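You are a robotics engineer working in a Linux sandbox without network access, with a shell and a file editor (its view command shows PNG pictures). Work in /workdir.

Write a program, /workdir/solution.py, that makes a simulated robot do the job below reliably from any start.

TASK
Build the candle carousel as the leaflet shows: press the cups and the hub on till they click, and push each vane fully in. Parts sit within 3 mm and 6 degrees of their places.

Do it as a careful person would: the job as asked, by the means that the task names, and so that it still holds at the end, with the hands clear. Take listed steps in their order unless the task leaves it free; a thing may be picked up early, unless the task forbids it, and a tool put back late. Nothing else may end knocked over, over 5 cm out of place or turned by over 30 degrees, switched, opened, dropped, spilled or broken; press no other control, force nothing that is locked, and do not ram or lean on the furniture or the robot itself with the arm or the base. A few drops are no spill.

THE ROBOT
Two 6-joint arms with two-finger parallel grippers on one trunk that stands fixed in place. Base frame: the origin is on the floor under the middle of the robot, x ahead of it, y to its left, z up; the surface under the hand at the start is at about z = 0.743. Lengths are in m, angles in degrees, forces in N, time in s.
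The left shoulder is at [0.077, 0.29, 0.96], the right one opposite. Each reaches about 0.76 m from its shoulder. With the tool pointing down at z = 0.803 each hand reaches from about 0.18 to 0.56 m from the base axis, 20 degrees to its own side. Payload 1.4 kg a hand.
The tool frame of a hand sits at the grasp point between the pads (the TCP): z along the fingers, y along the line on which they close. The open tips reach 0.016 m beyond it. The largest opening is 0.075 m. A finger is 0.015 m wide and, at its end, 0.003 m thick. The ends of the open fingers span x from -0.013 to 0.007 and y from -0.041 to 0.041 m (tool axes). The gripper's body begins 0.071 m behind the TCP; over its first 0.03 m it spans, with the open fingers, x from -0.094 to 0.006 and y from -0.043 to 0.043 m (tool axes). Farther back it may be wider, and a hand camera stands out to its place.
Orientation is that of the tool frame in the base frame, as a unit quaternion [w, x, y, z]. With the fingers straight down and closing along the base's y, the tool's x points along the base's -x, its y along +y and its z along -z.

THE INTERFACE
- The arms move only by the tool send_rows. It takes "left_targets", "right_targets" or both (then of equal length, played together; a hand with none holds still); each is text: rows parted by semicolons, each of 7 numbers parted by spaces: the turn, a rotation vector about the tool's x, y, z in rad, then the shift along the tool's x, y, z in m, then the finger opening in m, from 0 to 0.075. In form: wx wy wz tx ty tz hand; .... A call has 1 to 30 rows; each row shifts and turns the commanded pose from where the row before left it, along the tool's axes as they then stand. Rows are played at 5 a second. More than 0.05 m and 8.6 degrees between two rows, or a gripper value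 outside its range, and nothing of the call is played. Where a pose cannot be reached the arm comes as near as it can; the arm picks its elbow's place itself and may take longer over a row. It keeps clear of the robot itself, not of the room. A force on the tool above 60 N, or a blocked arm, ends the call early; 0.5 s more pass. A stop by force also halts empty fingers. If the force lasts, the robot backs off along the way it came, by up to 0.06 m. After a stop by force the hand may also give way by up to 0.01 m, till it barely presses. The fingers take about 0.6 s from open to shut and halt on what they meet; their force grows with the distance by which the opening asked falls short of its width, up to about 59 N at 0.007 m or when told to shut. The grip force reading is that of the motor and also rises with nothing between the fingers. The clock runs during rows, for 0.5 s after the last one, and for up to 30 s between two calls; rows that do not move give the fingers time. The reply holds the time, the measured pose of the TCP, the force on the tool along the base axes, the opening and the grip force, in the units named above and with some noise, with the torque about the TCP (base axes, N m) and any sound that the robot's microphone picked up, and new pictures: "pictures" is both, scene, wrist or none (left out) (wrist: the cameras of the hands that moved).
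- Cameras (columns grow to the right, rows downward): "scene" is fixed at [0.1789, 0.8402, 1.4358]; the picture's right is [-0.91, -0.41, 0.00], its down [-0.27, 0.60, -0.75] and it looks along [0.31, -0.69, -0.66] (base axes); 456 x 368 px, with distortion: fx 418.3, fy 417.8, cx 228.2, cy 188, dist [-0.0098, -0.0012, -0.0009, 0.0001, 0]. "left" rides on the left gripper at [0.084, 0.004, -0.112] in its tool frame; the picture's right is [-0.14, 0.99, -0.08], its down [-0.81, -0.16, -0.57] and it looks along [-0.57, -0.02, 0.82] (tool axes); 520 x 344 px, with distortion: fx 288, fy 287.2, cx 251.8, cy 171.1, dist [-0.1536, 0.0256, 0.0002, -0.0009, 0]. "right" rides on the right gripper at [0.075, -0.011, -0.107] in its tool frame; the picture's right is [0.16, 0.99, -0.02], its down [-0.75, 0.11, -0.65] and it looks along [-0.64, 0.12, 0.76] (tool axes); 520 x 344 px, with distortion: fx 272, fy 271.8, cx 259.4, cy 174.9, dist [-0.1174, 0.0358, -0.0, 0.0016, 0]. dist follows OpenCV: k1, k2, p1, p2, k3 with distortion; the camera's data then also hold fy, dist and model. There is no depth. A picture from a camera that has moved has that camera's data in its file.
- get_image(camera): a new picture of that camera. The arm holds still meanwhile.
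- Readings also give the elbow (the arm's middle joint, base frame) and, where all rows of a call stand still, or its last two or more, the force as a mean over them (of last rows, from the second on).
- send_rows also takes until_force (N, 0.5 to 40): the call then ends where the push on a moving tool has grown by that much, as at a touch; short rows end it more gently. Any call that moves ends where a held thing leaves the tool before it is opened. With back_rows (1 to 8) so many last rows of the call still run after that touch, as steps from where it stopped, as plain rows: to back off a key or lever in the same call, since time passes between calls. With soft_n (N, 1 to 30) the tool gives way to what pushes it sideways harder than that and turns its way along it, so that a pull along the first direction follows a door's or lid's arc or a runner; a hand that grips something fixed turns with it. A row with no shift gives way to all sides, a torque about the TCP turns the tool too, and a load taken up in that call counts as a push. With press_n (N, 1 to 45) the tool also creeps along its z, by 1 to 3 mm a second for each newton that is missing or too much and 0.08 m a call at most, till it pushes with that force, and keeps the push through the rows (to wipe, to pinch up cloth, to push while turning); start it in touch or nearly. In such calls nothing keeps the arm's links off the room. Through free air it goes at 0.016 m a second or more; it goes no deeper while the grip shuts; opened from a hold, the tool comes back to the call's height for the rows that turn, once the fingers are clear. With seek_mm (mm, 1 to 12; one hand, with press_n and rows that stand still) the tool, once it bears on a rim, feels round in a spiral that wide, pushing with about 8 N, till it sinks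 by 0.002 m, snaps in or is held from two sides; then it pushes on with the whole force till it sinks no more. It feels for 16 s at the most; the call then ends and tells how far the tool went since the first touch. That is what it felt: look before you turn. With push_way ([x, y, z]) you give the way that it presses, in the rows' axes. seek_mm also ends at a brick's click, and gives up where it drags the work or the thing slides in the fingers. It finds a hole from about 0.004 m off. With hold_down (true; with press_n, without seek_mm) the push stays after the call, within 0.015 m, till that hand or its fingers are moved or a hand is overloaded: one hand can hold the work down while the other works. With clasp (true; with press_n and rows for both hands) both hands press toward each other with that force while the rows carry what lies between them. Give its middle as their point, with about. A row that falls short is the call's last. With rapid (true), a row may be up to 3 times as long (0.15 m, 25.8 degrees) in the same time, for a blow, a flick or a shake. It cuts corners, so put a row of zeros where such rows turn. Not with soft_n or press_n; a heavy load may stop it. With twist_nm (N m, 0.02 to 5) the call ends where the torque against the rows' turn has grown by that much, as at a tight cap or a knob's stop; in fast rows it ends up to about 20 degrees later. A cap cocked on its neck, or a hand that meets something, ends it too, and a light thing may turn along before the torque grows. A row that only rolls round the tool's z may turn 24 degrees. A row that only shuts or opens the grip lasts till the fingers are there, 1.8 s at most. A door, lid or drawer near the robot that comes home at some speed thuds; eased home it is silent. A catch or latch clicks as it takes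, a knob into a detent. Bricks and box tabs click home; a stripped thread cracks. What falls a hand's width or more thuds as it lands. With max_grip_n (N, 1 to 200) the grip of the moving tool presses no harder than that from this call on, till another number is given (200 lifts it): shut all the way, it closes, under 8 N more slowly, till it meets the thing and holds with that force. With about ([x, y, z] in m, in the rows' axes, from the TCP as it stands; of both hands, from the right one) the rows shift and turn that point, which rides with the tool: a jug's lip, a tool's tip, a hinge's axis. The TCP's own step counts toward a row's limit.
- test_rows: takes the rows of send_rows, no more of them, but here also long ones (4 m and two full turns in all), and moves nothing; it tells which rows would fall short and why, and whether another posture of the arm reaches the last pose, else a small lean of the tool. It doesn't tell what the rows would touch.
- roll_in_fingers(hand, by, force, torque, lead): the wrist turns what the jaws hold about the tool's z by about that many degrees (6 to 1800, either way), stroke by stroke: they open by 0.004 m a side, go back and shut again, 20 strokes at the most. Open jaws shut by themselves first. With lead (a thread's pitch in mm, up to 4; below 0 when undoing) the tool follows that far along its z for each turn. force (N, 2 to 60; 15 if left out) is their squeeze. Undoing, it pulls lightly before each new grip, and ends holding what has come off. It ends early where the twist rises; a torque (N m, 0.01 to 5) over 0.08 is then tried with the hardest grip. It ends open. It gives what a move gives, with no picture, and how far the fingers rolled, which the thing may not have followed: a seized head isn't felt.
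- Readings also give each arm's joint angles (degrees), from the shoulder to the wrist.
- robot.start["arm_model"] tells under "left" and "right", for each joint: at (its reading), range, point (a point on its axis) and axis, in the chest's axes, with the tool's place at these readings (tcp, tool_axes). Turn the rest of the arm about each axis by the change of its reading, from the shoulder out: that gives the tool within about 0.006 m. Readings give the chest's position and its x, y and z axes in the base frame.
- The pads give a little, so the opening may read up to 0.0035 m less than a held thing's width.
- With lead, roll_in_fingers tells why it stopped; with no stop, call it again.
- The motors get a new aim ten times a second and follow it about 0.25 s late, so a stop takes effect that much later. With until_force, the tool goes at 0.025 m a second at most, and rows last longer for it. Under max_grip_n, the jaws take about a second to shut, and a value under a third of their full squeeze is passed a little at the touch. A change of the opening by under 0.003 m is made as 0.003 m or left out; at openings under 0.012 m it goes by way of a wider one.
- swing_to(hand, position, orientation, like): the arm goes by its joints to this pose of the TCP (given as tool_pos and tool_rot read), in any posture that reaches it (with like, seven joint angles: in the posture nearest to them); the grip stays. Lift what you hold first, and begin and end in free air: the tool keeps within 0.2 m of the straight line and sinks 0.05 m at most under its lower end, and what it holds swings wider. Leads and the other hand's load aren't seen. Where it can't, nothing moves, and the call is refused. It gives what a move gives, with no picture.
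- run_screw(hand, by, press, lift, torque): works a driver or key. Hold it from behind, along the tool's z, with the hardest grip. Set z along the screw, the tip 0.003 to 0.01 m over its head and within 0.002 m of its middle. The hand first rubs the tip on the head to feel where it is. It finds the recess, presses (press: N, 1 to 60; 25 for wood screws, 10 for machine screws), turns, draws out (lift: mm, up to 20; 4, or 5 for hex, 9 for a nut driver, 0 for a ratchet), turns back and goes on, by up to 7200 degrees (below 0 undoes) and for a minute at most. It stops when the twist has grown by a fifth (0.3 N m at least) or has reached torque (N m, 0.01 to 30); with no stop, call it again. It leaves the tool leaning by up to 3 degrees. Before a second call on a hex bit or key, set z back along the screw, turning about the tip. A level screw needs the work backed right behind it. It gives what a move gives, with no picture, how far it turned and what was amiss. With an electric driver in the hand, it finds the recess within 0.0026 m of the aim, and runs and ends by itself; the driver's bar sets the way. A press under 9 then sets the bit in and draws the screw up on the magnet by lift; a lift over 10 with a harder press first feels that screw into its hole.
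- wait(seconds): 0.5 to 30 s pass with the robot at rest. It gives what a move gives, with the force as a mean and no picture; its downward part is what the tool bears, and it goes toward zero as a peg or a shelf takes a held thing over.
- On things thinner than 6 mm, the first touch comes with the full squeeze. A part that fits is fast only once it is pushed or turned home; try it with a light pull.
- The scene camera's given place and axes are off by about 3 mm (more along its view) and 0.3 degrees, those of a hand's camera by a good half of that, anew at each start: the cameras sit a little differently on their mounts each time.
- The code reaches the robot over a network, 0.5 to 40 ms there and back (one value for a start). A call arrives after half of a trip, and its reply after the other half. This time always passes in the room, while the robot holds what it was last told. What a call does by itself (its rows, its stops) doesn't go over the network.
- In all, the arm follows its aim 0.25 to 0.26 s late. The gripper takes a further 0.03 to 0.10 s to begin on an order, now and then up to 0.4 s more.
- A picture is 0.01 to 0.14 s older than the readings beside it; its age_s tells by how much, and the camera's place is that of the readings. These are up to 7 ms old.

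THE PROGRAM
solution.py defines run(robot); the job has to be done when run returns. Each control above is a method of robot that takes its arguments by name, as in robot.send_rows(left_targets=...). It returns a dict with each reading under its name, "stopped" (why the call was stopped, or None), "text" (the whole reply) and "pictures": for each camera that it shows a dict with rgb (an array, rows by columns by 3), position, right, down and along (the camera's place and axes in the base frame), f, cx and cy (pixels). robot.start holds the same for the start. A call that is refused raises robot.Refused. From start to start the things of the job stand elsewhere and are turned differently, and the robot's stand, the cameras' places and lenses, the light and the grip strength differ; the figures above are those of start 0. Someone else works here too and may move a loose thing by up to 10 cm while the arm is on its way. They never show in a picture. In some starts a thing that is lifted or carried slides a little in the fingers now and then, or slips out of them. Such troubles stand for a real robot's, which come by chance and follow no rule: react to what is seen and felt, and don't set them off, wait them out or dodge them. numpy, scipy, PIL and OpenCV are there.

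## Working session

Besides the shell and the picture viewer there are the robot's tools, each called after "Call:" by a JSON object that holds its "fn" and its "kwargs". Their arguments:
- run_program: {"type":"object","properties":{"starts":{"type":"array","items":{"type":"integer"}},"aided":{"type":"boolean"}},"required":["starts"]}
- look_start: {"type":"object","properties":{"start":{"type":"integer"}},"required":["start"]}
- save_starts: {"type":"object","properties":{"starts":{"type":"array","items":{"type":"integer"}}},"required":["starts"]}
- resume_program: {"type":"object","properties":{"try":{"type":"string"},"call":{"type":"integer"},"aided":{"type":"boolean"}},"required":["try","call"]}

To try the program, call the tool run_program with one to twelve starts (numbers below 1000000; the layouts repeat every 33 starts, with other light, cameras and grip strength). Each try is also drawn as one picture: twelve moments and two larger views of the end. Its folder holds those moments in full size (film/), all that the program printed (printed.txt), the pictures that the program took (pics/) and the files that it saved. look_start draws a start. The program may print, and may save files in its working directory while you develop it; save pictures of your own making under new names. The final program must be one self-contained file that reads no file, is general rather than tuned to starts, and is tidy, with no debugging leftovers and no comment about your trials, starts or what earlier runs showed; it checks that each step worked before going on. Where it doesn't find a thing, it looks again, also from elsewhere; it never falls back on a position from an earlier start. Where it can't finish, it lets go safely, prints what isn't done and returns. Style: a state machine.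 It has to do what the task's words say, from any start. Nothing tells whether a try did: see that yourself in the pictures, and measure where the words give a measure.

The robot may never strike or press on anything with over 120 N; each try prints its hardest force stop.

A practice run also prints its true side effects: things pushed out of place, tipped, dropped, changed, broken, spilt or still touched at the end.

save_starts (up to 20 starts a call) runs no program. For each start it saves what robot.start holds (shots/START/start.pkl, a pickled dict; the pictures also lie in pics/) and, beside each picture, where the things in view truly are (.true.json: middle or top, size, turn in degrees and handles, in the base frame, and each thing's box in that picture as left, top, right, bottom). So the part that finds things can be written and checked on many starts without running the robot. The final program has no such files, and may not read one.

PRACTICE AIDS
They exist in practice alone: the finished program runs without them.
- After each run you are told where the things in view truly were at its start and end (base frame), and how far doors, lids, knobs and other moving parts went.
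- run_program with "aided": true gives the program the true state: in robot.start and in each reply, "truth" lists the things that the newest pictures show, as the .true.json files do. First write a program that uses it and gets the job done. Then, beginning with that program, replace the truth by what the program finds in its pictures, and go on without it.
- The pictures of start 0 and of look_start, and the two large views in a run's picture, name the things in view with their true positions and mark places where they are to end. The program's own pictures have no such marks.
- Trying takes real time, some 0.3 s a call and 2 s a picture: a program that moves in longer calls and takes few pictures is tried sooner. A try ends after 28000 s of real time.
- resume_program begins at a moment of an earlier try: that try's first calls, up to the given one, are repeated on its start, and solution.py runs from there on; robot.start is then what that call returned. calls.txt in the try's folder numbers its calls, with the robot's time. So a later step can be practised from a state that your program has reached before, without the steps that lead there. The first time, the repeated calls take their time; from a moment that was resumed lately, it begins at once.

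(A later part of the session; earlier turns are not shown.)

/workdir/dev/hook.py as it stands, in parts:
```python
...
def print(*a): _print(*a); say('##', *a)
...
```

```bash
cd /workdir; for s in 122; do echo == $s; grep -v "^      fit" runs/059_start$s/dev.txt | cut -c1-150 | grep -v "^  lift\|^  release" | head -190; done
```

```text
== 122
  survey t103 c88 parts 20
choose t103 c88 JOB carry right cup [332.6  42.7 741.8] -> [ 480.  -300.   740.1] pitch 0 cost 0.0
  approach t132 c98 miss [-0.5 -0.2 -0.2]
  grasp t136 c100 width 23.2 of 23.0
  carry t146 c105 hold [-0.9  0.6  0.8] [-1.5 -0.8  0.2]
  set_down t149 c109 
      turn cup -0.0
  review t160 c116 
choose t160 c116 JOB slide right foot [547.1  23.1 740.1] -> [410.  -20.  740.1] turn 37 pitch 29 cost 0.0
  approach t175 c127 miss [ 0.4 -0.9 -0.1]
  grasp t177 c128 width 5.5 of 5.4
  slide t185 c132 
      turn foot -14.0
  review t198 c139 
choose t198 c139 JOB carry right cup [ 479.5 -302.8  739.3] -> [331.6  15.  758.5] pitch 0 cost 0.0
  approach t213 c150 miss [-0.2  0.5 -0.4]
  grasp t217 c152 width 23.2 of 23.0
  carry t225 c157 hold [0.4 0.3 0.3] [-0.1 -2.8 -0.1]
  sight t231 c162 rel [ 0.7  0.4 41.7] [ 5.8 -2.8  0.1]
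    seen rel [ 0.4  1.3 20.3] [ 0.7  1.1 -0.2]
    seen rel [-0.5 -0.1 11.2] [ 0.4 -0.3 -0.2]
  align t238 c174 rel [-0.2 -0.1  9.6] [ 0.1 -0.1 -0.1]
    sway 7.3 rel [0.3 0.4 8.3] [ 0.1 -0.1 -0.1]
  insert t243 c178 rel [1.3 2.6 7.2] [ 1.   0.3 -0.4]
  lower t245 c179 rel [0.5 0.4 6.8] [0.5 0.1 0. ]
      push 5 0.0 left 6.6 [2.9 3.3 4.2]
      push 5 0.1 left 6.6 [5.3 7.5 4.2]
      push 5 0.0 left 6.5 [-2.5 -2.1  4.2]
      push 12 0.0 left 6.0 [-4.6 -5.1  9.5]
      push 12 0.3 left 5.8 [3.1 4.4 9.7]
      push 12 0.0 left 5.9 [1.7 4.2 9.2]
      push 20 0.0 left 5.8 [-1.5 -0.9 17.9]
      push 20 0.3 left 5.7 [-2.5 -3.7 16.7]
      push 20 0.0 left 5.7 [ 0.4  0.4 17.7]
      push 28 0.0 left 5.1 [-0.8 -0.4 25.2]
      push 28 0.3 left 4.9 [-2.2 -3.  26.2]
      push 28 0.0 left 4.8 [-2.  -1.1 24.5]
      push 35 0.0 left 5.0 [-0.7  0.5 31.6]
      push 35 0.3 left 5.3 [ 0.  -1.2 30.9]
      push 35 0.0 left 4.9 [-3.9 -2.6 32.2]
      push 42 0.0 left 0.7 [-0.6  0.6 36.5]
      push 42 0.3 left -1.1 [ 0.8  1.8 37.5]
      push 42 0.0 left -1.4 [ 0.6  0.4 36.4]
      push 42 0.0 left -1.4 [-0.3  0.3 37. ]
      push 42 0.3 left -1.4 [-1.7 -0.2 37.2]
      push 42 0.0 left -1.5 [-1.7 -1.2 37.7]
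      push 48 0.0 left -1.1 [-2.2 -2.4 43.4]
      push 48 0.3 left -1.1 [ 1.   2.4 44.4]
      push 48 0.0 left -1.1 [-2.1 -2.  43.2]
      push 54 0.0 left -0.8 [-1.9 -0.6 49.6]
      push 54 0.3 left -0.9 [-3.5 -4.4 50.1]
      push 54 0.0 left -0.8 [-3.2 -2.8 48.5]
  press t293 c209 rel [-1.   0.4  0.5] [0.6 0.1 0.4]
## The cup did not go home; trying again.
    sway 8.2 rel [-1.   0.4  0.5] [0.6 0.1 0.4]
  back_out t296 c212 
      push 5 0.0 left 1.1 [1.9 0.8 4.5]
      push 5 0.1 left 1.1 [4.4 3.3 5.9]
      push 5 0.0 left 0.9 [-2.7 -4.1  4.6]
      push 12 0.0 left 1.5 [ 1.5  2.  11.5]
      push 12 0.3 left 1.6 [ 2.6  2.1 10.7]
      push 12 0.0 left 1.4 [-1.4 -3.2  9.5]
      push 20 0.0 left 1.9 [-2.2 -3.1 17.8]
      push 20 0.3 left 1.9 [ 1.9  2.7 16.5]
      push 20 0.0 left 1.8 [-2.9 -3.4 17.4]
      push 28 0.0 left 2.4 [-3. -4. 25.]
      push 28 0.3 left 2.4 [ 2.7  2.4 25.1]
      push 28 0.0 left 2.2 [-1.3 -0.8 25.2]
      push 35 0.0 left 2.7 [-1.8 -2.4 31.3]
      push 35 0.3 left 2.8 [-1.1 -0.8 31.9]
      push 35 0.0 left 2.7 [-1.5 -1.2 32. ]
      push 42 0.0 left -1.5 [-0.  1. 37.]
      push 42 0.3 left -1.6 [ 2.4  1.6 37.6]
      push 42 0.0 left -2.0 [-2.3 -2.5 37.3]
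      push 42 0.0 left -2.0 [-2.3 -1.7 37.4]
   !! 328.0 {'heard': 'snap'}
      push 42 0.3 left -1.7 [ 1.3  2.  37.5]
      push 42 0.0 left -1.9 [-2.8 -2.6 37.3]
  press t331 c235 rel [1.4 2.1 0.5] [ 0.4 -0.4  0.1]
    seen rel [1.4 2.  0.3] [-1.2 -0.5 -0.1]
## A cup is fitted.
  inspect t335 c239 
choose t335 c239 JOB carry right cup [ 361.5 -387.   739.3] -> [ 382.6 -100.6  756.7] pitch 0 cost 0.0
## Setback in 'approach': a cup is not where it was
  recover t352 c249 
  search t402 c271 parts 20
choose t402 c271 JOB carry right cup [ 381.5 -456.6  739. ] -> [ 382.6 -100.6  756.7] pitch 0 cost 0.0
  approach t426 c282 miss [-0.7 -0.4  0. ]
  grasp t430 c284 width 23.4 of 23.0
  carry t439 c289 hold [ 1.8  0.4 -2. ] [-2.8 -6.4  0.2]
  sight t447 c294 rel [-1.2  1.2 35.4] [-1.8  0.4  0.8]
    seen rel [ 0.2  0.2 20.2] [-1.   0.3 -0.2]
    seen rel [-1.8 -1.5 10.8] [-1.2  1.3  0.1]
    seen rel [-0.1  0.5 10.7] [ 1.5 -0.7  0.2]
  align t458 c313 rel [ 0.5 -0.7 10.3] [ 0.1 -0.1 -0. ]
    sway 2.7 rel [1.2 0.6 7. ] [ 0.2 -0.2 -0. ]
  insert t464 c317 rel [0.9 0.4 6.9] [ 0.7  0.1 -0.3]
  lower t465 c318 rel [0.1 0.1 6.7] [ 0.7  0.1 -0.3]
      push 5 0.0 left 7.4 [-2.7 -1.8  4.2]
      push 5 0.1 left 7.2 [-1.4 -0.9  4. ]
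      push 5 0.0 left 7.2 [-0.8 -0.5  3.9]
      push 12 0.0 left 7.1 [-3.4 -1.7 10. ]
      push 12 0.3 left 7.1 [ 4.6  2.1 10.3]
      push 12 0.0 left 6.9 [ 0.8  1.1 10.5]
      push 20 0.0 left 7.5 [-2.  -0.8 16.8]
      push 20 0.3 left 7.3 [ 2.2  0.5 17.2]
      push 20 0.0 left 6.9 [ 0.   0.6 18.5]
      push 28 0.0 left 6.7 [ 0.2  0.9 24.7]
      push 28 0.3 left 6.3 [ 3.   0.6 24.8]
      push 28 0.0 left 6.2 [-1.5 -0.1 24.4]
   !! 490.3 {'heard': 'snap'}
      push 35 0.0 left 3.7 [-2.2 -0.9 30.5]
  press t492 c334 rel [-1.3 -0.5  0.2] [-0.1  0.2  0.3]
    seen rel [ 1.7  1.1 -0.5] [ 1.4 -1.9 -0.1]
## A cup is fitted.
  inspect t497 c338 
choose t497 c338 JOB carry left cup [340.9 160.5 739.6] -> [452.6  64.2 760.5] pitch 0 cost 0.0
  approach t515 c350 miss [ 0.2 -0.6  0.5]
  grasp t518 c352 width 23.3 of 23.0
  carry t527 c357 hold [ 0.5  0.3 -1.6] [ 1.2 -7.4  0. ]
  sight t535 c362 rel [-2.8  1.4 39.2] [-0.4 -1.2  0.4]
    seen rel [-1.3 -1.2 20.8] [-0.5  0.1  0.1]
    seen rel [-0.6 -0.1 11.5] [-0.1  0.9  0.1]
  align t546 c379 rel [ 1.  -0.4 10.4] [-0.1 -0.3 -0.1]
    sway 3.3 rel [ 1.8 -1.3  5.3] [-0.4 -0.8  0. ]
  insert t552 c383 rel [ 0.1 -2.7  5.6] [ 0.4 -0.5 -0.4]
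  lower t553 c384 rel [ 0.4 -0.1  5.5] [ 0.5 -0.6 -0.2]
      push 5 0.0 left 5.1 [-1.1  0.8  4.9]
      push 5 0.1 left 4.9 [-0.6  0.5  5.2]
      push 5 0.0 left 4.9 [-3.4  1.7  3.4]
      push 12 0.0 left 4.5 [ 2.6 -2.8 11.8]
      push 12 0.3 left 4.4 [ 0.8 -0.7 11.1]
      push 12 0.0 left 4.2 [-4.8  2.1 11.2]
      push 20 0.0 left 4.2 [ 0.6 -1.  18.9]
      push 20 0.3 left 3.4 [ 3.  -2.3 18.4]
      push 20 0.0 left 3.4 [-1.2 -0.6 17.3]
      push 28 0.0 left 3.0 [ 0.8  0.  24.7]
      push 28 0.3 left 1.9 [ 3.  -3.3 24.5]
      push 28 0.0 left 3.0 [-2.1  1.1 25.5]
      push 35 0.0 left -0.5 [ 2.2 -1.4 31. ]
      push 35 0.3 left -2.7 [ 1.2 -1.8 30.9]
      push 35 0.0 left -2.7 [-2.   1.1 31.3]
      push 35 0.0 left -2.4 [ 0.1 -0.9 31.1]
   !! 585.7 {'stopped in row 6 (left hand)': 'the force on the tool passed its limit at 60 N (the readings are from after the stop); the commanded pos
## Setback in 'press': stopped in row 6 (left hand): the force on the tool passed its limit at 60 N (the readings are from after the stop); the comman
  recover t587 c404 
## The cup did not go home; trying again.
    sway 8.1 rel [ 0.1  0.3 -0.3] [-0.3  0.2  0. ]
  back_out t591 c407 
      push 5 0.0 left -0.4 [-2.3 -0.1  5.3]
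      push 5 0.1 left -0.4 [-2.5  1.   5.9]
      push 5 0.0 left -0.3 [ 2.5 -3.4  5.9]
      push 12 0.0 left -0.0 [-0.8 -0.7 12. ]
      push 12 0.3 left -0.2 [ 2.6 -2.7 10.9]
      push 12 0.0 left -0.2 [ 0.9 -1.5 11.6]
      push 20 0.0 left 0.2 [ 0.  -0.3 18.8]
      push 20 0.3 left -0.0 [ 0.7 -1.4 20.1]
      push 20 0.0 left 0.0 [-2.2  0.1 19.2]
      push 28 0.0 left -0.4 [ 1.2 -1.9 26.2]
   !! 608.5 {'heard': 'snap'}
      push 28 0.3 left 0.2 [-2.8  0.9 26.6]
      push 28 0.0 left 0.3 [-2.9  1.7 27.6]
  press t612 c421 rel [-4.7 -5.1 -0.7] [-1.2  1.1  0.1]
    seen rel [-0.4 -1.6 -0.1] [-0.6 -0.1  0.8]
## A cup is fitted.
  inspect t616 c425 
choose t616 c425 JOB carry right cup [ 440.4 -203.9  739.2] -> [501.4 -55.6 759.2] pitch 0 cost 0.0
  approach t634 c437 miss [-0.2 -0.1 -0.3]
  grasp t638 c439 width 22.4 of 23.0
  carry t647 c444 hold [ 0.   0.8 -1.1] [-0.5 -7.2 -0.1]
   !! 660.2 {'left hand out of reach, approached as far as the arm can': 'row 6 (row 6: the arm would meet the other arm; short by 0.021 m and 6.0 deg
## Setback in 'sight': left hand out of reach, approached as far as the arm can
  recover t663 c451 
  carry t676 c456 hold [ 1.7  0.4 -4.8] [ -1.3 -10.5  -0.2]
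   !! 689.1 {'left hand out of reach, approached as far as the arm can': 'row 5 (row 5: the arm would meet the other arm; short by 0.015 m and 4.0 deg
## Setback in 'sight': left hand out of reach, approached as far as the arm can
  recover t692 c463 
  carry t712 c469 hold [ 2.   0.1 -5. ] [ -2.3 -11.   -0.5]
  sight t720 c474 rel [ 2.8  2.  35.1] [-0.2 -1.3 -1. ]
    seen rel [ 1.9 -0.4 19.9] [ 0.8 -0.9 -0.3]
    seen rel [ 1.  -0.1 11.7] [ 0.   0.  -0.1]
  align t731 c492 rel [-0.5 -0.5  8.8] [-0.1  0.1 -0.1]
    sway 4.2 rel [0.9 0.3 7.3] [ 0.1 -0.3 -0.1]
  insert t736 c496 rel [-1.9  1.5  5.9] [0.6 0.5 0.1]
  lower t738 c497 rel [0.  0.5 5.4] [ 0.  -0.2  0.2]
      push 5 0.0 left 5.5 [-1.  -1.5  3.9]
      push 5 0.1 left 4.9 [2.7 2.2 4.8]
      push 5 0.0 left 5.1 [1.  2.2 4.2]
      push 12 0.0 left 4.0 [-3.4 -2.7 10.3]
      push 12 0.3 left 3.3 [-4.1 -4.6 11. ]
```

```bash
cd /workdir && cat > dev/cp.py <<'EOF'
# compact press log
import sys,re
for run in sys.argv[1:]:
    print('==',run); cur=''
    for l in open('/workdir/runs/%s/dev.txt'%run):
        l=l.rstrip()
        m=re.match(r'\s+push (\d+) ([\d.]+) left (\S+)',l)
        if m:
            cur+=(' | %s:'%m[1] if m[1]!=last else '')+' '+m[3] if cur else '     %s: %s'%(m[1],m[3]); last=m[1]; continue
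        if "'heard'" in l and cur: cur+=' SNAP'; continue
        if re.match(r'\s+(fit|lift|release|seen|approach|turn|lower|sight|align|review|set_down|slide|grasp)',l): continue
        if cur: print(cur); cur=''
        print(l[:130])
EOF
python dev/cp.py 059_start124 059_start101 | cut -c1-260 | head -150
```

```text
== 059_start124
  survey t103 c88 parts 20
choose t103 c88 JOB carry right cup [358.6 -99.4 741.7] -> [ 460.  -430.   742.9] pitch 0 cost 0.0
  carry t145 c107 hold [-0.5  1.1 -1.7] [-1.2 -1.5 -0.3]
choose t161 c119 JOB slide right foot [629.6 -60.5 742.9] -> [440.  -80.  742.9] turn 34 pitch 37 cost 0.1
choose t201 c144 JOB carry right cup [ 402.7 -292.9  741.2] -> [369.6 -54.  758.1] pitch 0 cost 0.0
  carry t230 c164 hold [ 0.3  0.8 -2.2] [-1.4 -3.9 -0.3]
    sway 2.6 rel [0.7 1.2 6.6] [ 0.2 -0.  -0. ]
  insert t252 c186 rel [0.8 1.1 7.1] [ 0.5  0.1 -0.4]
     5: 7.3 7.2 7.2 | 12: 7.2 6.8 6.6 | 20: 5.7 5.9 5.6 | 28: 5.3 5.1 5.1 SNAP | 35: 2.4
  press t281 c203 rel [-1.  -0.2  0.2] [ 0.1 -0.2  0. ]
## A cup is fitted.
  inspect t286 c207
choose t286 c207 JOB carry right cup [ 460.4 -428.3  740.8] -> [ 420.8 -161.2  759.7] pitch 0 cost 0.0
  carry t310 c224 hold [ 1.7  0.4 -5.3] [-1.6 -3.3  0.2]
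    sway 8.2 rel [0.3 1.1 6.3] [ 0.3 -0.1 -0.1]
  insert t334 c250 rel [ 0.6 -0.7  7.1] [ 0.6  0.1 -0.4]
     5: 6.3 6.0 6.3 | 12: 6.2 5.9 5.8 | 20: 5.9 5.6 5.5 | 28: 4.9 4.7 4.7 | 35: 3.2 3.4 2.9 SNAP | 42: -1.9
  press t367 c270 rel [-1.1  1.6 -0.7] [0.4 0.  0.1]
## A cup is fitted.
  inspect t371 c274
choose t371 c274 JOB carry right cup [ 369.9 -385.3  741.1] -> [ 528.9 -109.3  760.6] pitch 0 cost 0.0
  carry t398 c293 hold [ 1.2  0.3 -5.9] [-1.7 -3.8  0.2]
    sway 6.4 rel [1.3 0.3 7.1] [ 0.1 -0.3 -0. ]
  insert t420 c317 rel [-0.3 -0.8  7.3] [ 0.4  0.4 -0.2]
     5: 7.3 7.0 7.2 | 12: 7.0 6.5 6.8 | 20: 6.4 5.9 6.2 | 28: 4.6 4.5 4.6 | 35: -0.3 -0.8 -0.8 -0.9 -1.2 -1.1 | 42: -1.0 -1.3 -1.4 | 46: -1.3 | 48: -1.5 | 46: -1.5 | 47: -1.4 | 54: -1.5 | 47: -1.6
  press t470 c348 rel [0.9 2.2 6.9] [ 1.1 -0.6 -0. ]
## The cup did not go home; trying again.
    sway 3.0 rel [0.9 2.2 6.9] [ 1.1 -0.6 -0. ]
  back_out t474 c351
     5: 4.4 4.1 4.0 | 12: 3.4 3.2 3.0 | 20: 1.2 0.3 0.5 | 28: -3.0 -3.3 -3.2 | 35: -7.8 SNAP -8.3 -8.1
  press t499 c368 rel [-2.5  3.6 -0.5] [1.7 0.4 0.1]
## A cup is fitted.
  inspect t503 c372
choose t503 c372 JOB carry right cup [ 481.2 -270.1  741.3] -> [476.3  -2.8 759.1] pitch 0 cost 0.0
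  carry t529 c389 hold [ 0.2  0.8 -2.2] [-1.4 -6.  -0.1]
    sway 1.9 rel [0.5 0.9 7.8] [ 0.1 -0.2  0.1]
  insert t554 c418 rel [-2.9  1.7  6.6] [0.3 0.7 0. ]
     5: 5.1 5.0 5.1 | 12: 4.2 4.0 3.9 | 20: 3.1 2.7 2.8 | 28: 0.5 -0.2 -0.3 | 35: -5.1 -5.6 -5.4 -5.4 -5.7 -5.6 | 42: -5.9 -6.4 -6.5 | 45: -6.6 | 48: -7.2 | 45: -6.9 -6.8 | 54: -7.0 | 45: -7.0
  press t606 c449 rel [-0.9  1.8  1.9] [ 0.9 -0.6  0.2]
## The cup did not go home; trying again.
    sway 1.8 rel [-0.9  1.8  1.9] [ 0.9 -0.6  0.2]
  back_out t609 c452
     5: 1.1 1.8 1.4 | 12: 1.3 1.1 0.9 | 20: 0.9 0.1 0.3 | 28: -1.3 -1.6 -1.3 | 35: -6.3 -6.7 -6.7 -6.7 -7.0 -6.9 | 42: -7.1 -7.4 -7.4 | 45: -7.4 | 48: -8.1 | 45: -7.6 | 46: -7.6 | 54: -8.2 | 46: -7.7
  press t654 c481 rel [-1.9  2.9  0.7] [1.3 0.1 0.4]
## The cup did not go home; trying again.
    sway 2.1 rel [-1.9  2.9  0.7] [1.3 0.1 0.4]
  back_out t658 c484
     5: 0.8 0.5 0.7 | 12: 0.1 0.2 0.1 | 20: -0.4 -0.3 -0.4 | 28: -2.2 -2.5 -2.5 | 35: -7.3 -7.9 -7.5 -7.5 -7.8 -7.6 | 42: -7.6 -7.9 -8.0 | 46: -8.3 | 48: -8.7 | 46: -8.4 -8.6 | 54: -8.2 | 46: -8.3
  press t701 c513 rel [-1.8  2.7  0.2] [2.1 0.2 0.2]
## The cup did not go home; trying again.
  back_out t709 c517
    sway 2.7 rel [-4.   2.8 -1. ] [1.  1.2 0.1]
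  insert t734 c547 rel [-6.1  2.  -1. ] [1.2 1.9 0.2]
     5: -2.1 -2.4 -2.2 | 12: -2.7 -2.6 -2.9 | 20: -3.1 -3.5 -3.2 | 28: -3.9 -5.2 -5.1 | 35: -9.6 -10.3 -10.3 -10.5 -10.6 -10.6 | 42: -10.6 -10.8 -10.7 | 47: -10.8 | 48: -11.4 | 47: -11.0 -11.0 | 54: -11.3 | 47: -10.9
  press t782 c577 rel [-1.9  3.8 -3.3] [ 1.9  1.7 -0. ]
## The cup did not go home; trying again.
    sway 3.1 rel [-1.9  3.8 -3.3] [ 1.9  1.7 -0. ]
  back_out t786 c580
     5: -2.4 -3.2 -2.9 | 12: -3.1 -3.3 -3.3 | 20: -3.4 -3.8 -3.6 | 28: -5.0 -5.3 -5.5 | 35: -10.3 -10.5 -10.4 -10.4 -10.6 -10.3 | 42: -10.6 SNAP -11.1 -10.8
  press t820 c603 rel [-5.9  5.8 -3.2] [2.4 1.4 0.3]
## A cup is fitted.
  inspect t825 c607
choose t825 c607
  finish t831 c608
## The carousel is built.
== 059_start101
  survey t102 c88 parts 20
choose t102 c88 JOB carry right candle [ 496.  -180.2  734.5] -> [320.   70.  736.9] pitch 29 cost 0.0
  carry t142 c105 hold [0.3 0.7 0.1] [-0.  -0.7  0.1]
choose t157 c116 JOB slide right foot [540.8  -4.7 736.9] -> [460.  -90.  736.9] turn -3 pitch 29 cost 0.0
choose t195 c139 JOB carry right cup [ 440.9 -301.9  734.4] -> [378.3 -60.3 752.9] pitch 0 cost 0.0
  carry t222 c156 hold [-1.6  0.2 -0.3] [-0.3 -2.2  0.2]
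    sway 9.6 rel [-0.1  0.1  6.7] [-0.1 -0.   0. ]
    rub rel [2.4 2.1 4.7] [ 0.4  0.  -0.3] rel [3.6 1.9 3.3] [ 0.5 -0.7 -0.3]
    sway 2.7 rel [3.2 2.5 2.9] [ 0.6 -0.7 -0.2]
  insert t259 c186 rel [2.9 3.5 4.2] [ 0.9 -0.3 -0.4]
     5: 3.6 3.2 2.7 | 12: 2.5 2.0 1.7 | 20: 2.2 1.7 1.7 | 28: 1.0 0.8 0.8 | 35: 1.7 0.8 1.2 | 42: -2.1 -2.6 -3.0 -2.7 -3.2 -2.3 | 48: -2.5 -2.7 -2.6 | 54: -2.4 -2.4 -2.6
  press t307 c217 rel [-2.5  2.3 -0.7] [ 1.3  1.4 -1.6]
## The cup did not go home; trying again.
    sway 10.8 rel [-2.5  2.3 -0.7] [ 1.3  1.4 -1.6]
  back_out t316 c224
     5: -0.4 -0.6 -0.5 | 12: -0.3 -0.3 -0.3 | 20: 0.3 0.1 -0.1 | 28: 0.4 0.5 0.5 | 35: 0.8 0.4 0.5 | 42: -2.8 -2.7 -2.8 | 48: -2.8 -3.0 -3.1 | 54: -2.5 -2.7 -2.6
  press t355 c250 rel [-0.2  1.5 -1.3] [ 0.5  0.7 -0.6]
## The cup did not go home; trying again.
    sway 10.7 rel [-0.2  1.5 -1.3] [ 0.5  0.7 -0.6]
  back_out t363 c257
     5: -0.2 -0.3 -0.7 | 12: -0.6 -0.6 -0.5 | 20: -0.0 -0.3 -0.5 | 28: 0.1 0.5 0.2 | 35: 0.7 0.1 0.2 | 42: -2.9 -3.3 -2.8 | 48: -2.7 -2.9 -3.1 | 54: -2.5 -2.6 -2.7
  press t402 c283 rel [2.3 2.7 2.8] [ 1.1  0.4 -0.5]
## The cup did not go home; trying again.
  back_out t406 c287
     5: -0.8 -0.5 -0.8 | 12: -0.2 -0.8 -0.7 | 20: -0.4 -0.5 0.1 | 28: -0.4 0.0 0.0 | 35: 0.7 0.3 0.2 | 42: -2.7 -2.8 -2.7 | 48: -2.9 -3.0 -3.1 | 54: -2.6 -2.9 -2.8
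  press t446 c314 rel [-1.6  0.5 -1.1] [ 0.6 -0.1 -0.3]
## The cup did not go home; trying again.
    sway 11.3 rel [-1.6  0.5 -1.1] [ 0.6 -0.1 -0.3]
  back_out t455 c321
     5: -0.7 -1.0 -1.1 | 12: -0.3 -0.8 -0.8 | 20: 0.1 -0.0 -0.3 | 28: -0.3 0.2 0.2 | 35: 0.6 0.2 0.3 | 42: -2.9 -2.7 -3.3 | 48: -3.1 -3.5 SNAP -3.5
  press t489 c344 rel [ 0.2 -0.2 -0.9] [ 0.9  0.3 -0.5]
## A cup is fitted.
  inspect t494 c348
choose t494 c348 JOB carry right cup [ 440.5 -414.8  734.5] -> [ 441.2 -169.7  752.6] pitch 0 cost 0.0
## Setback in 'approach': a cup is not where it was
  recover t508 c357
  search t562 c379 parts 20
choose t562 c379 JOB carry right cup [ 382.8 -418.3  735.1] -> [ 441.2 -169.7  752.6] pitch 0 cost 0.1
  carry t602 c396 hold [-1.   0.4 -4.4] [-0.9 -5.  -0.1]
    sway 11.3 rel [-0.6 -0.4  8.2] [-0.   0.1  0. ]
    rub rel [ 1.3 -3.4  7.9] [ 0.2 -0.2 -0.6] rel [4.  0.3 6. ] [ 0.2 -0.9 -0.1]
    sway 2.5 rel [3.5 1.3 4.6] [ 0.2 -1.   0.1]
  insert t641 c427 rel [3.8 0.2 5. ] [ 1.  -0.5 -0.5]
     5: 5.0 4.8 4.7 | 12: 3.0 2.4 2.3 | 20: 1.5 1.4 1.2 | 28: 1.8 1.7 1.7 | 35: 1.6 1.6 2.1 | 42: -1.7 -2.0 -1.4 | 48: -1.8 -1.8 -1.9 | 54: -1.3 -1.6 -1.7
  press t686 c455 rel [-0.6  1.9 -0.1] [ 0.9 -0.4  0.2]
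## The cup did not go home; trying again.
    sway 7.4 rel [-0.6  1.9 -0.1] [ 0.9 -0.4  0.2]
  back_out t690 c458
     5: 0.6 0.5 0.3 | 12: 0.5 0.6 0.4 | 20: 1.1 1.2 1.0 | 28: 1.7 1.6 1.9 | 35: 2.1 0.9 1.3 | 42: -1.7 -2.4 -2.4 | 48: -2.0 -1.9 -2.2 | 54: -1.8 -1.6 -1.5
  press t729 c484 rel [2.8 0.1 0.2] [ 0.4 -0.5  0.2]
## The cup did not go home; trying again.
    sway 8.0 rel [2.8 0.1 0.2] [ 0.4 -0.5  0.2]
  back_out t733 c487
     5: 0.4 0.4 0.3 | 12: 0.8 0.7 0.7 | 20: 1.3 1.4 1.4 | 28: 1.7 1.3 1.1 | 35: 2.0 0.7 0.5 | 42: -1.9 -2.5 -2.0 | 48: -1.7 -1.9 -2.0 | 54: -1.5 -1.7 -1.7
  press t772 c513 rel [ 2.4 -1.6 -0.3] [-0.   0.1  0.5]
## The cup did not go home; trying again.
  back_out t777 c517
     5: 0.5 0.6 0.3 | 12: 0.8 0.5 0.5 | 20: 1.2 1.2 1.0 | 28: 1.7 1.3 1.5 | 35: 1.9 0.8 1.1 | 42: -2.1 -2.4 -1.9 | 48: -1.7 -1.7 -2.1 | 54: -2.1 -1.9 -1.9
  press t816 c544 rel [-0.  -0.5  0.1] [0.1 0.2 0.4]
## The cup did not go home; trying again.
    sway 6.6 rel [-0.  -0.5  0.1] [0.1 0.2 0.4]
  back_out t820 c547
     5: 0.4 0.3 -0.0 | 12: 0.6 0.8 0.5 | 20: 0.9 1.2 1.0 | 28: 1.6 1.4 1.1 | 35: 1.9 1.5 2.0 | 42: -2.1 -2.1 -1.8 | 48: -2.0 -2.3 -2.5 | 54: -1.7 -2.1 -2.1
  press t859 c573 rel [ 3.4 -1.6  0.2] [0.2 0.8 0.3]
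## The cup did not go home; trying again.
    sway 8.4 rel [ 3.4 -1.6  0.2] [0.2 0.8 0.3]
  back_out t862 c576
     5: 0.6 0.2 0.2 | 12: 0.6 0.5 0.4 | 20: 1.1 0.9 1.1 | 28: 1.2 1.2 1.4 | 35: 1.8 1.4 1.1 | 42: -1.6 SNAP -2.9 -1.7
  press t892 c596 rel [ 3.5 -3.5 -0.1] [-0.5 -1.5  0.5]
## A cup is fitted.
  inspect t896 c600
choose t896 c600 JOB carry right cup [ 533.2 -271.4  735.3] -> [ 559.3 -121.6  752.7] pitch 0 cost 0.1
  carry t924 c619 hold [-0.1  0.3 -3.8] [-2.4 -2.7 -0.2]
    sway 5.4 rel [0.5 1.1 7.6] [0.1 0.  0. ]
  insert t949 c647 rel [-2.4  1.   4.4] [0.9 0.8 0.1]
     5: 2.5 1.8 1.8 | 12: 1.6 0.7 0.9 | 20: -0.7 -1.2 -0.9 | 28: -2.4 -3.3 -3.4 | 35: -7.6 -7.9 -8.2 -8.3 -8.3 -7.9 | 40: -8.0 | 42: -8.3 | 40: -8.0 | 41: -8.4 | 48: -8.7 | 41: -8.3 -8.1 | 54: -8.1 SNAP | 41: -8.2
  press t999 c678 rel [-0.3  2.4 -0.1] [ 2.   1.3 -0. ]
## A cup is fitted.
  inspect t1004 c682
choose t1004 c682 JOB carry right cup [ 584.6 -276.8  735.3] -> [503.7 -11.5 754.4] pitch 0 cost 0.6
  carry t1030 c699 hold [ 0.5  0.3 -6.3] [ -0.6 -12.2   0.3]
    sway 6.0 rel [1.2 0.6 7.9] [ 0.2 -0.3  0. ]
  insert t1058 c727 rel [ 1.7 -2.1  4.2] [ 0.  -0.1 -0.2]
```

```bash
cd /workdir/dev && cat tq.py; grep -n "fit check_hold\|fit measure\|  carry\|  press\|grasp" ../runs/059_start101/dev.txt | cut -c1-190 | sed -n 1,70p
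```

```text
from lib import *
R=Run(sys.argv[1])
for i in range(int(sys.argv[3]),int(sys.argv[4])):
    T=R.meta[i]['truth']; T=T.get('things') if isinstance(T,dict) else T
    print(i,R.meta[i]['side'][0],*['%s %s %s;'%(t['name'][-4:],(np.array(t['centre'])*1000).round(1),{k:v for k,v in t.items() if k not in ('name','centre','size','box')}) for t in T if any(s in t['name'] for s in sys.argv[2].split(','))])
7:  grasp t134 c100 width 16.6 of 17.4
9:      fit check_hold [31] candle 0.91 [0.3 1.  0.6] [ 0.1 -0.6 -0. ]
10:      fit check_hold [31] candle 0.91 [0.3 1.  0.8] [ 0.2 -0.9 -0. ]
11:      fit check_hold [31] candle 0.75 [ 1.5  1.5 17.8] [ 1.5 -4.8 -0. ]
12:      fit check_hold [31] candle 0.30 [2.4 1.6 2.3] [ 0.6 -2.5 -0. ]
13:  carry t142 c105 hold [0.3 0.7 0.1] [-0.  -0.7  0.1]
14:      fit check_hold [32] candle 0.90 [ 0.1 -0.  -0.5] [-0.8  0.6  0.2]
15:      fit check_hold [32] candle 0.90 [ 0.2  0.2 -1. ] [-1.9  1.3  0.1]
16:      fit check_hold [32] candle 0.90 [ 0.2  0.3 16.5] [-3.  2. -0.]
17:      fit check_hold [32] candle 0.34 [3.9 6.  0.6] [ 5.4 -3.5  0. ]
27:  grasp t175 c128 width 5.2 of 5.2
38:  grasp t213 c151 width 22.6 of 22.3
40:      fit check_hold [43] cup 0.72 [ 2.3  1.  -2.3] [ 0.5 -2.1 -0.3]
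41:      fit check_hold [43] cup 0.66 [ 3.6  1.  -1.5] [ 0.8 -7.2  0. ]
42:      fit check_hold [43] cup 0.53 [6.3 0.4 9.5] [-0.9 -5.1 -0. ]
43:      fit check_hold [43] cup 0.12 [ 2.6  0.6 -6.4] [-0.9  4.3 -0. ]
44:  carry t222 c156 hold [-1.6  0.2 -0.3] [-0.3 -2.2  0.2]
45:      fit check_hold [44, 45] cup 0.61 [0.5 2.1 0.2] [ 4.7 -4.2 -0.2]
46:      fit check_hold [44, 45] cup 0.60 [0.8 2.4 0.6] [ 5.7 -5.5 -0. ]
47:      fit check_hold [44, 45] cup 0.51 [2.4 3.8 8.3] [ 1.5 -3.6 -0.3]
48:      fit check_hold [44, 45] cup 0.33 [8.9 8.5 6.5] [-4.4  0.9  0.2]
51:      fit measure [46, 47] foot 0.76 [-0.4  0.3 -0.3] [-0.  0.  0.] cup 0.60 [0.9 0.8 1.1] [ 2.7 -0.1  0.3]
53:      fit measure [48, 49] foot 0.75 [ 0.3  0.2 -0.1] [ 0.  -0.   0.1] cup 0.59 [ 0.1 -0.2  0.2] [ 0.1 -0.6  0.4]
88:  press t307 c217 rel [-2.5  2.3 -0.7] [ 1.3  1.4 -1.6]
117:  press t355 c250 rel [-0.2  1.5 -1.3] [ 0.5  0.7 -0.6]
146:  press t402 c283 rel [2.3 2.7 2.8] [ 1.1  0.4 -0.5]
174:  press t446 c314 rel [-1.6  0.5 -1.1] [ 0.6 -0.1 -0.3]
201:  press t489 c344 rel [ 0.2 -0.2 -0.9] [ 0.9  0.3 -0.5]
203:      fit measure [54] foot 0.76 [ 6.9 -0.2 -0.6] [-0.  -0.  -1.5] cup 0.27 [4.2 3.3 2.7] [-0.9 -4.7 -0.8]
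220:  grasp t594 c391 width 22.4 of 22.3
222:      fit check_hold [66] cup 0.70 [1.6 0.8 1.7] [-0.3 -5.1  0.2]
223:      fit check_hold [66] cup 0.70 [1.7 0.8 2.1] [-0.4 -5.6  0.2]
224:      fit check_hold [66] cup 0.51 [ 4.  -0.4 15.5] [-1.1 -6.   0.1]
225:      fit check_hold [66] cup 0.12 [ 2.7 -0.2 -5.2] [ 0.4  3.8 -0. ]
226:  carry t602 c396 hold [-1.   0.4 -4.4] [-0.9 -5.  -0.1]
227:      fit check_hold [67, 68] cup 0.59 [ 2.1  1.4 -3.6] [ 0.7 -0.9 -0.2]
228:      fit check_hold [67, 68] cup 0.59 [ 2.6  1.5 -3.5] [ 1.  -3.3 -0.2]
229:      fit check_hold [67, 68] cup 0.44 [6.4 1.7 1.9] [-1.5 -0.5 -0.3]
230:      fit check_hold [67, 68] cup 0.35 [12.2  2.8 -2.7] [-3.7  9.4  0.2]
233:      fit measure [69, 70] foot 0.80 [ 1.8  0.1 -0.4] [ 0.  -0.  -0.8] cup 0.51 [0.7 1.3 0.4] [ 1.2 -2.  -0.4]
235:      fit measure [71, 72] foot 0.80 [ 0.9  0.5 -0.3] [ 0.   0.  -0.3] cup 0.51 [ 0.2  0.3 -0. ] [ 1.4 -1.1 -0.1]
267:  press t686 c455 rel [-0.6  1.9 -0.1] [ 0.9 -0.4  0.2]
295:  press t729 c484 rel [2.8 0.1 0.2] [ 0.4 -0.5  0.2]
323:  press t772 c513 rel [ 2.4 -1.6 -0.3] [-0.   0.1  0.5]
351:  press t816 c544 rel [-0.  -0.5  0.1] [0.1 0.2 0.4]
379:  press t859 c573 rel [ 3.4 -1.6  0.2] [0.2 0.8 0.3]
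402:  press t892 c596 rel [ 3.5 -3.5 -0.1] [-0.5 -1.5  0.5]
404:      fit measure [74] foot 0.79 [ 2.2 -4.6 -0.1] [ 0.  -0.   1.4] cup 0.25 [ 1.8 -1.8  4.4] [ 0.4 -5.   0.6]
413:  grasp t912 c613 width 22.9 of 22.3
415:      fit check_hold [78] cup 0.55 [ 1.8  0.1 -0.2] [-0.3 -3.7  0.3]
416:      fit check_hold [78] cup 0.58 [ 2.5 -1.2  2.5] [-7.4 -8.6 -0.2]
417:      fit check_hold [78] cup 0.42 [ 8.2 -7.2 -4.7] [-2.1  1.   0. ]
418:      fit check_hold [78] cup 0.37 [ 9.5 -8.9  8.7] [-1.5  1.1 -0. ]
419:  carry t924 c619 hold [-0.1  0.3 -3.8] [-2.4 -2.7 -0.2]
420:      fit check_hold [79, 80] cup 0.61 [-1.4  2.3 -2.5] [4.7 4.  0.4]
421:      fit check_hold [79, 80] cup 0.61 [-1.6  2.9 -2.3] [6.3 4.4 0.6]
422:      fit check_hold [79, 80] cup 0.52 [-2.2  3.6 10.7] [ 4.9  2.4 -0. ]
423:      fit check_hold [79, 80] cup 0.31 [-5.6  9.2  5.4] [-2.7 -4.9 -0.1]
426:      fit measure [81, 82] foot 0.84 [ 0.7 -0.1 -0.3] [-0.  -0.   0.1] cup 0.58 [0.1 1.3 0.6] [ 2.7 -0.8  0.4]
428:      fit measure [83, 84] foot 0.82 [-0.1  0.  -0. ] [-0. -0. -0.] cup 0.59 [0.2 0.3 0. ] [ 0.8  0.1 -0.2]
462:  press t999 c678 rel [-0.3  2.4 -0.1] [ 2.   1.3 -0. ]
464:      fit measure [85] foot 0.89 [-0.4 -0.7  0.4] [ 0.  0. -0.] cup 0.74 [-1.5  1.1 -0.7] [-0.5 -0.6 -0.3]
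473:  grasp t1023 c694 width 22.1 of 22.3
475:      fit check_hold [89] cup 0.62 [ 1.8 -0.3 -0.3] [-0.3 -1.3  0.1]
476:      fit check_hold [89] cup 0.66 [ 1.  -2.3  2.8] [-11.8   2.3  -0.2]
477:      fit check_hold [89] cup 0.55 [-0.1 -6.3  8.2] [-6.5  2.5  0.3]
478:      fit check_hold [89] cup 0.36 [-1.8 -8.6 22.1] [-6.5  2.6 -0. ]
479:  carry t1030 c699 hold [ 0.5  0.3 -6.3] [ -0.6 -12.2   0.3]
480:      fit check_hold [90, 91] cup 0.59 [ 0.5  1.5 -4.2] [ 4.3 -0.4 -0.1]
481:      fit check_hold [90, 91] cup 0.59 [ 0.5  1.9 -4.7] [ 5.3 -0.2  0.2]
```

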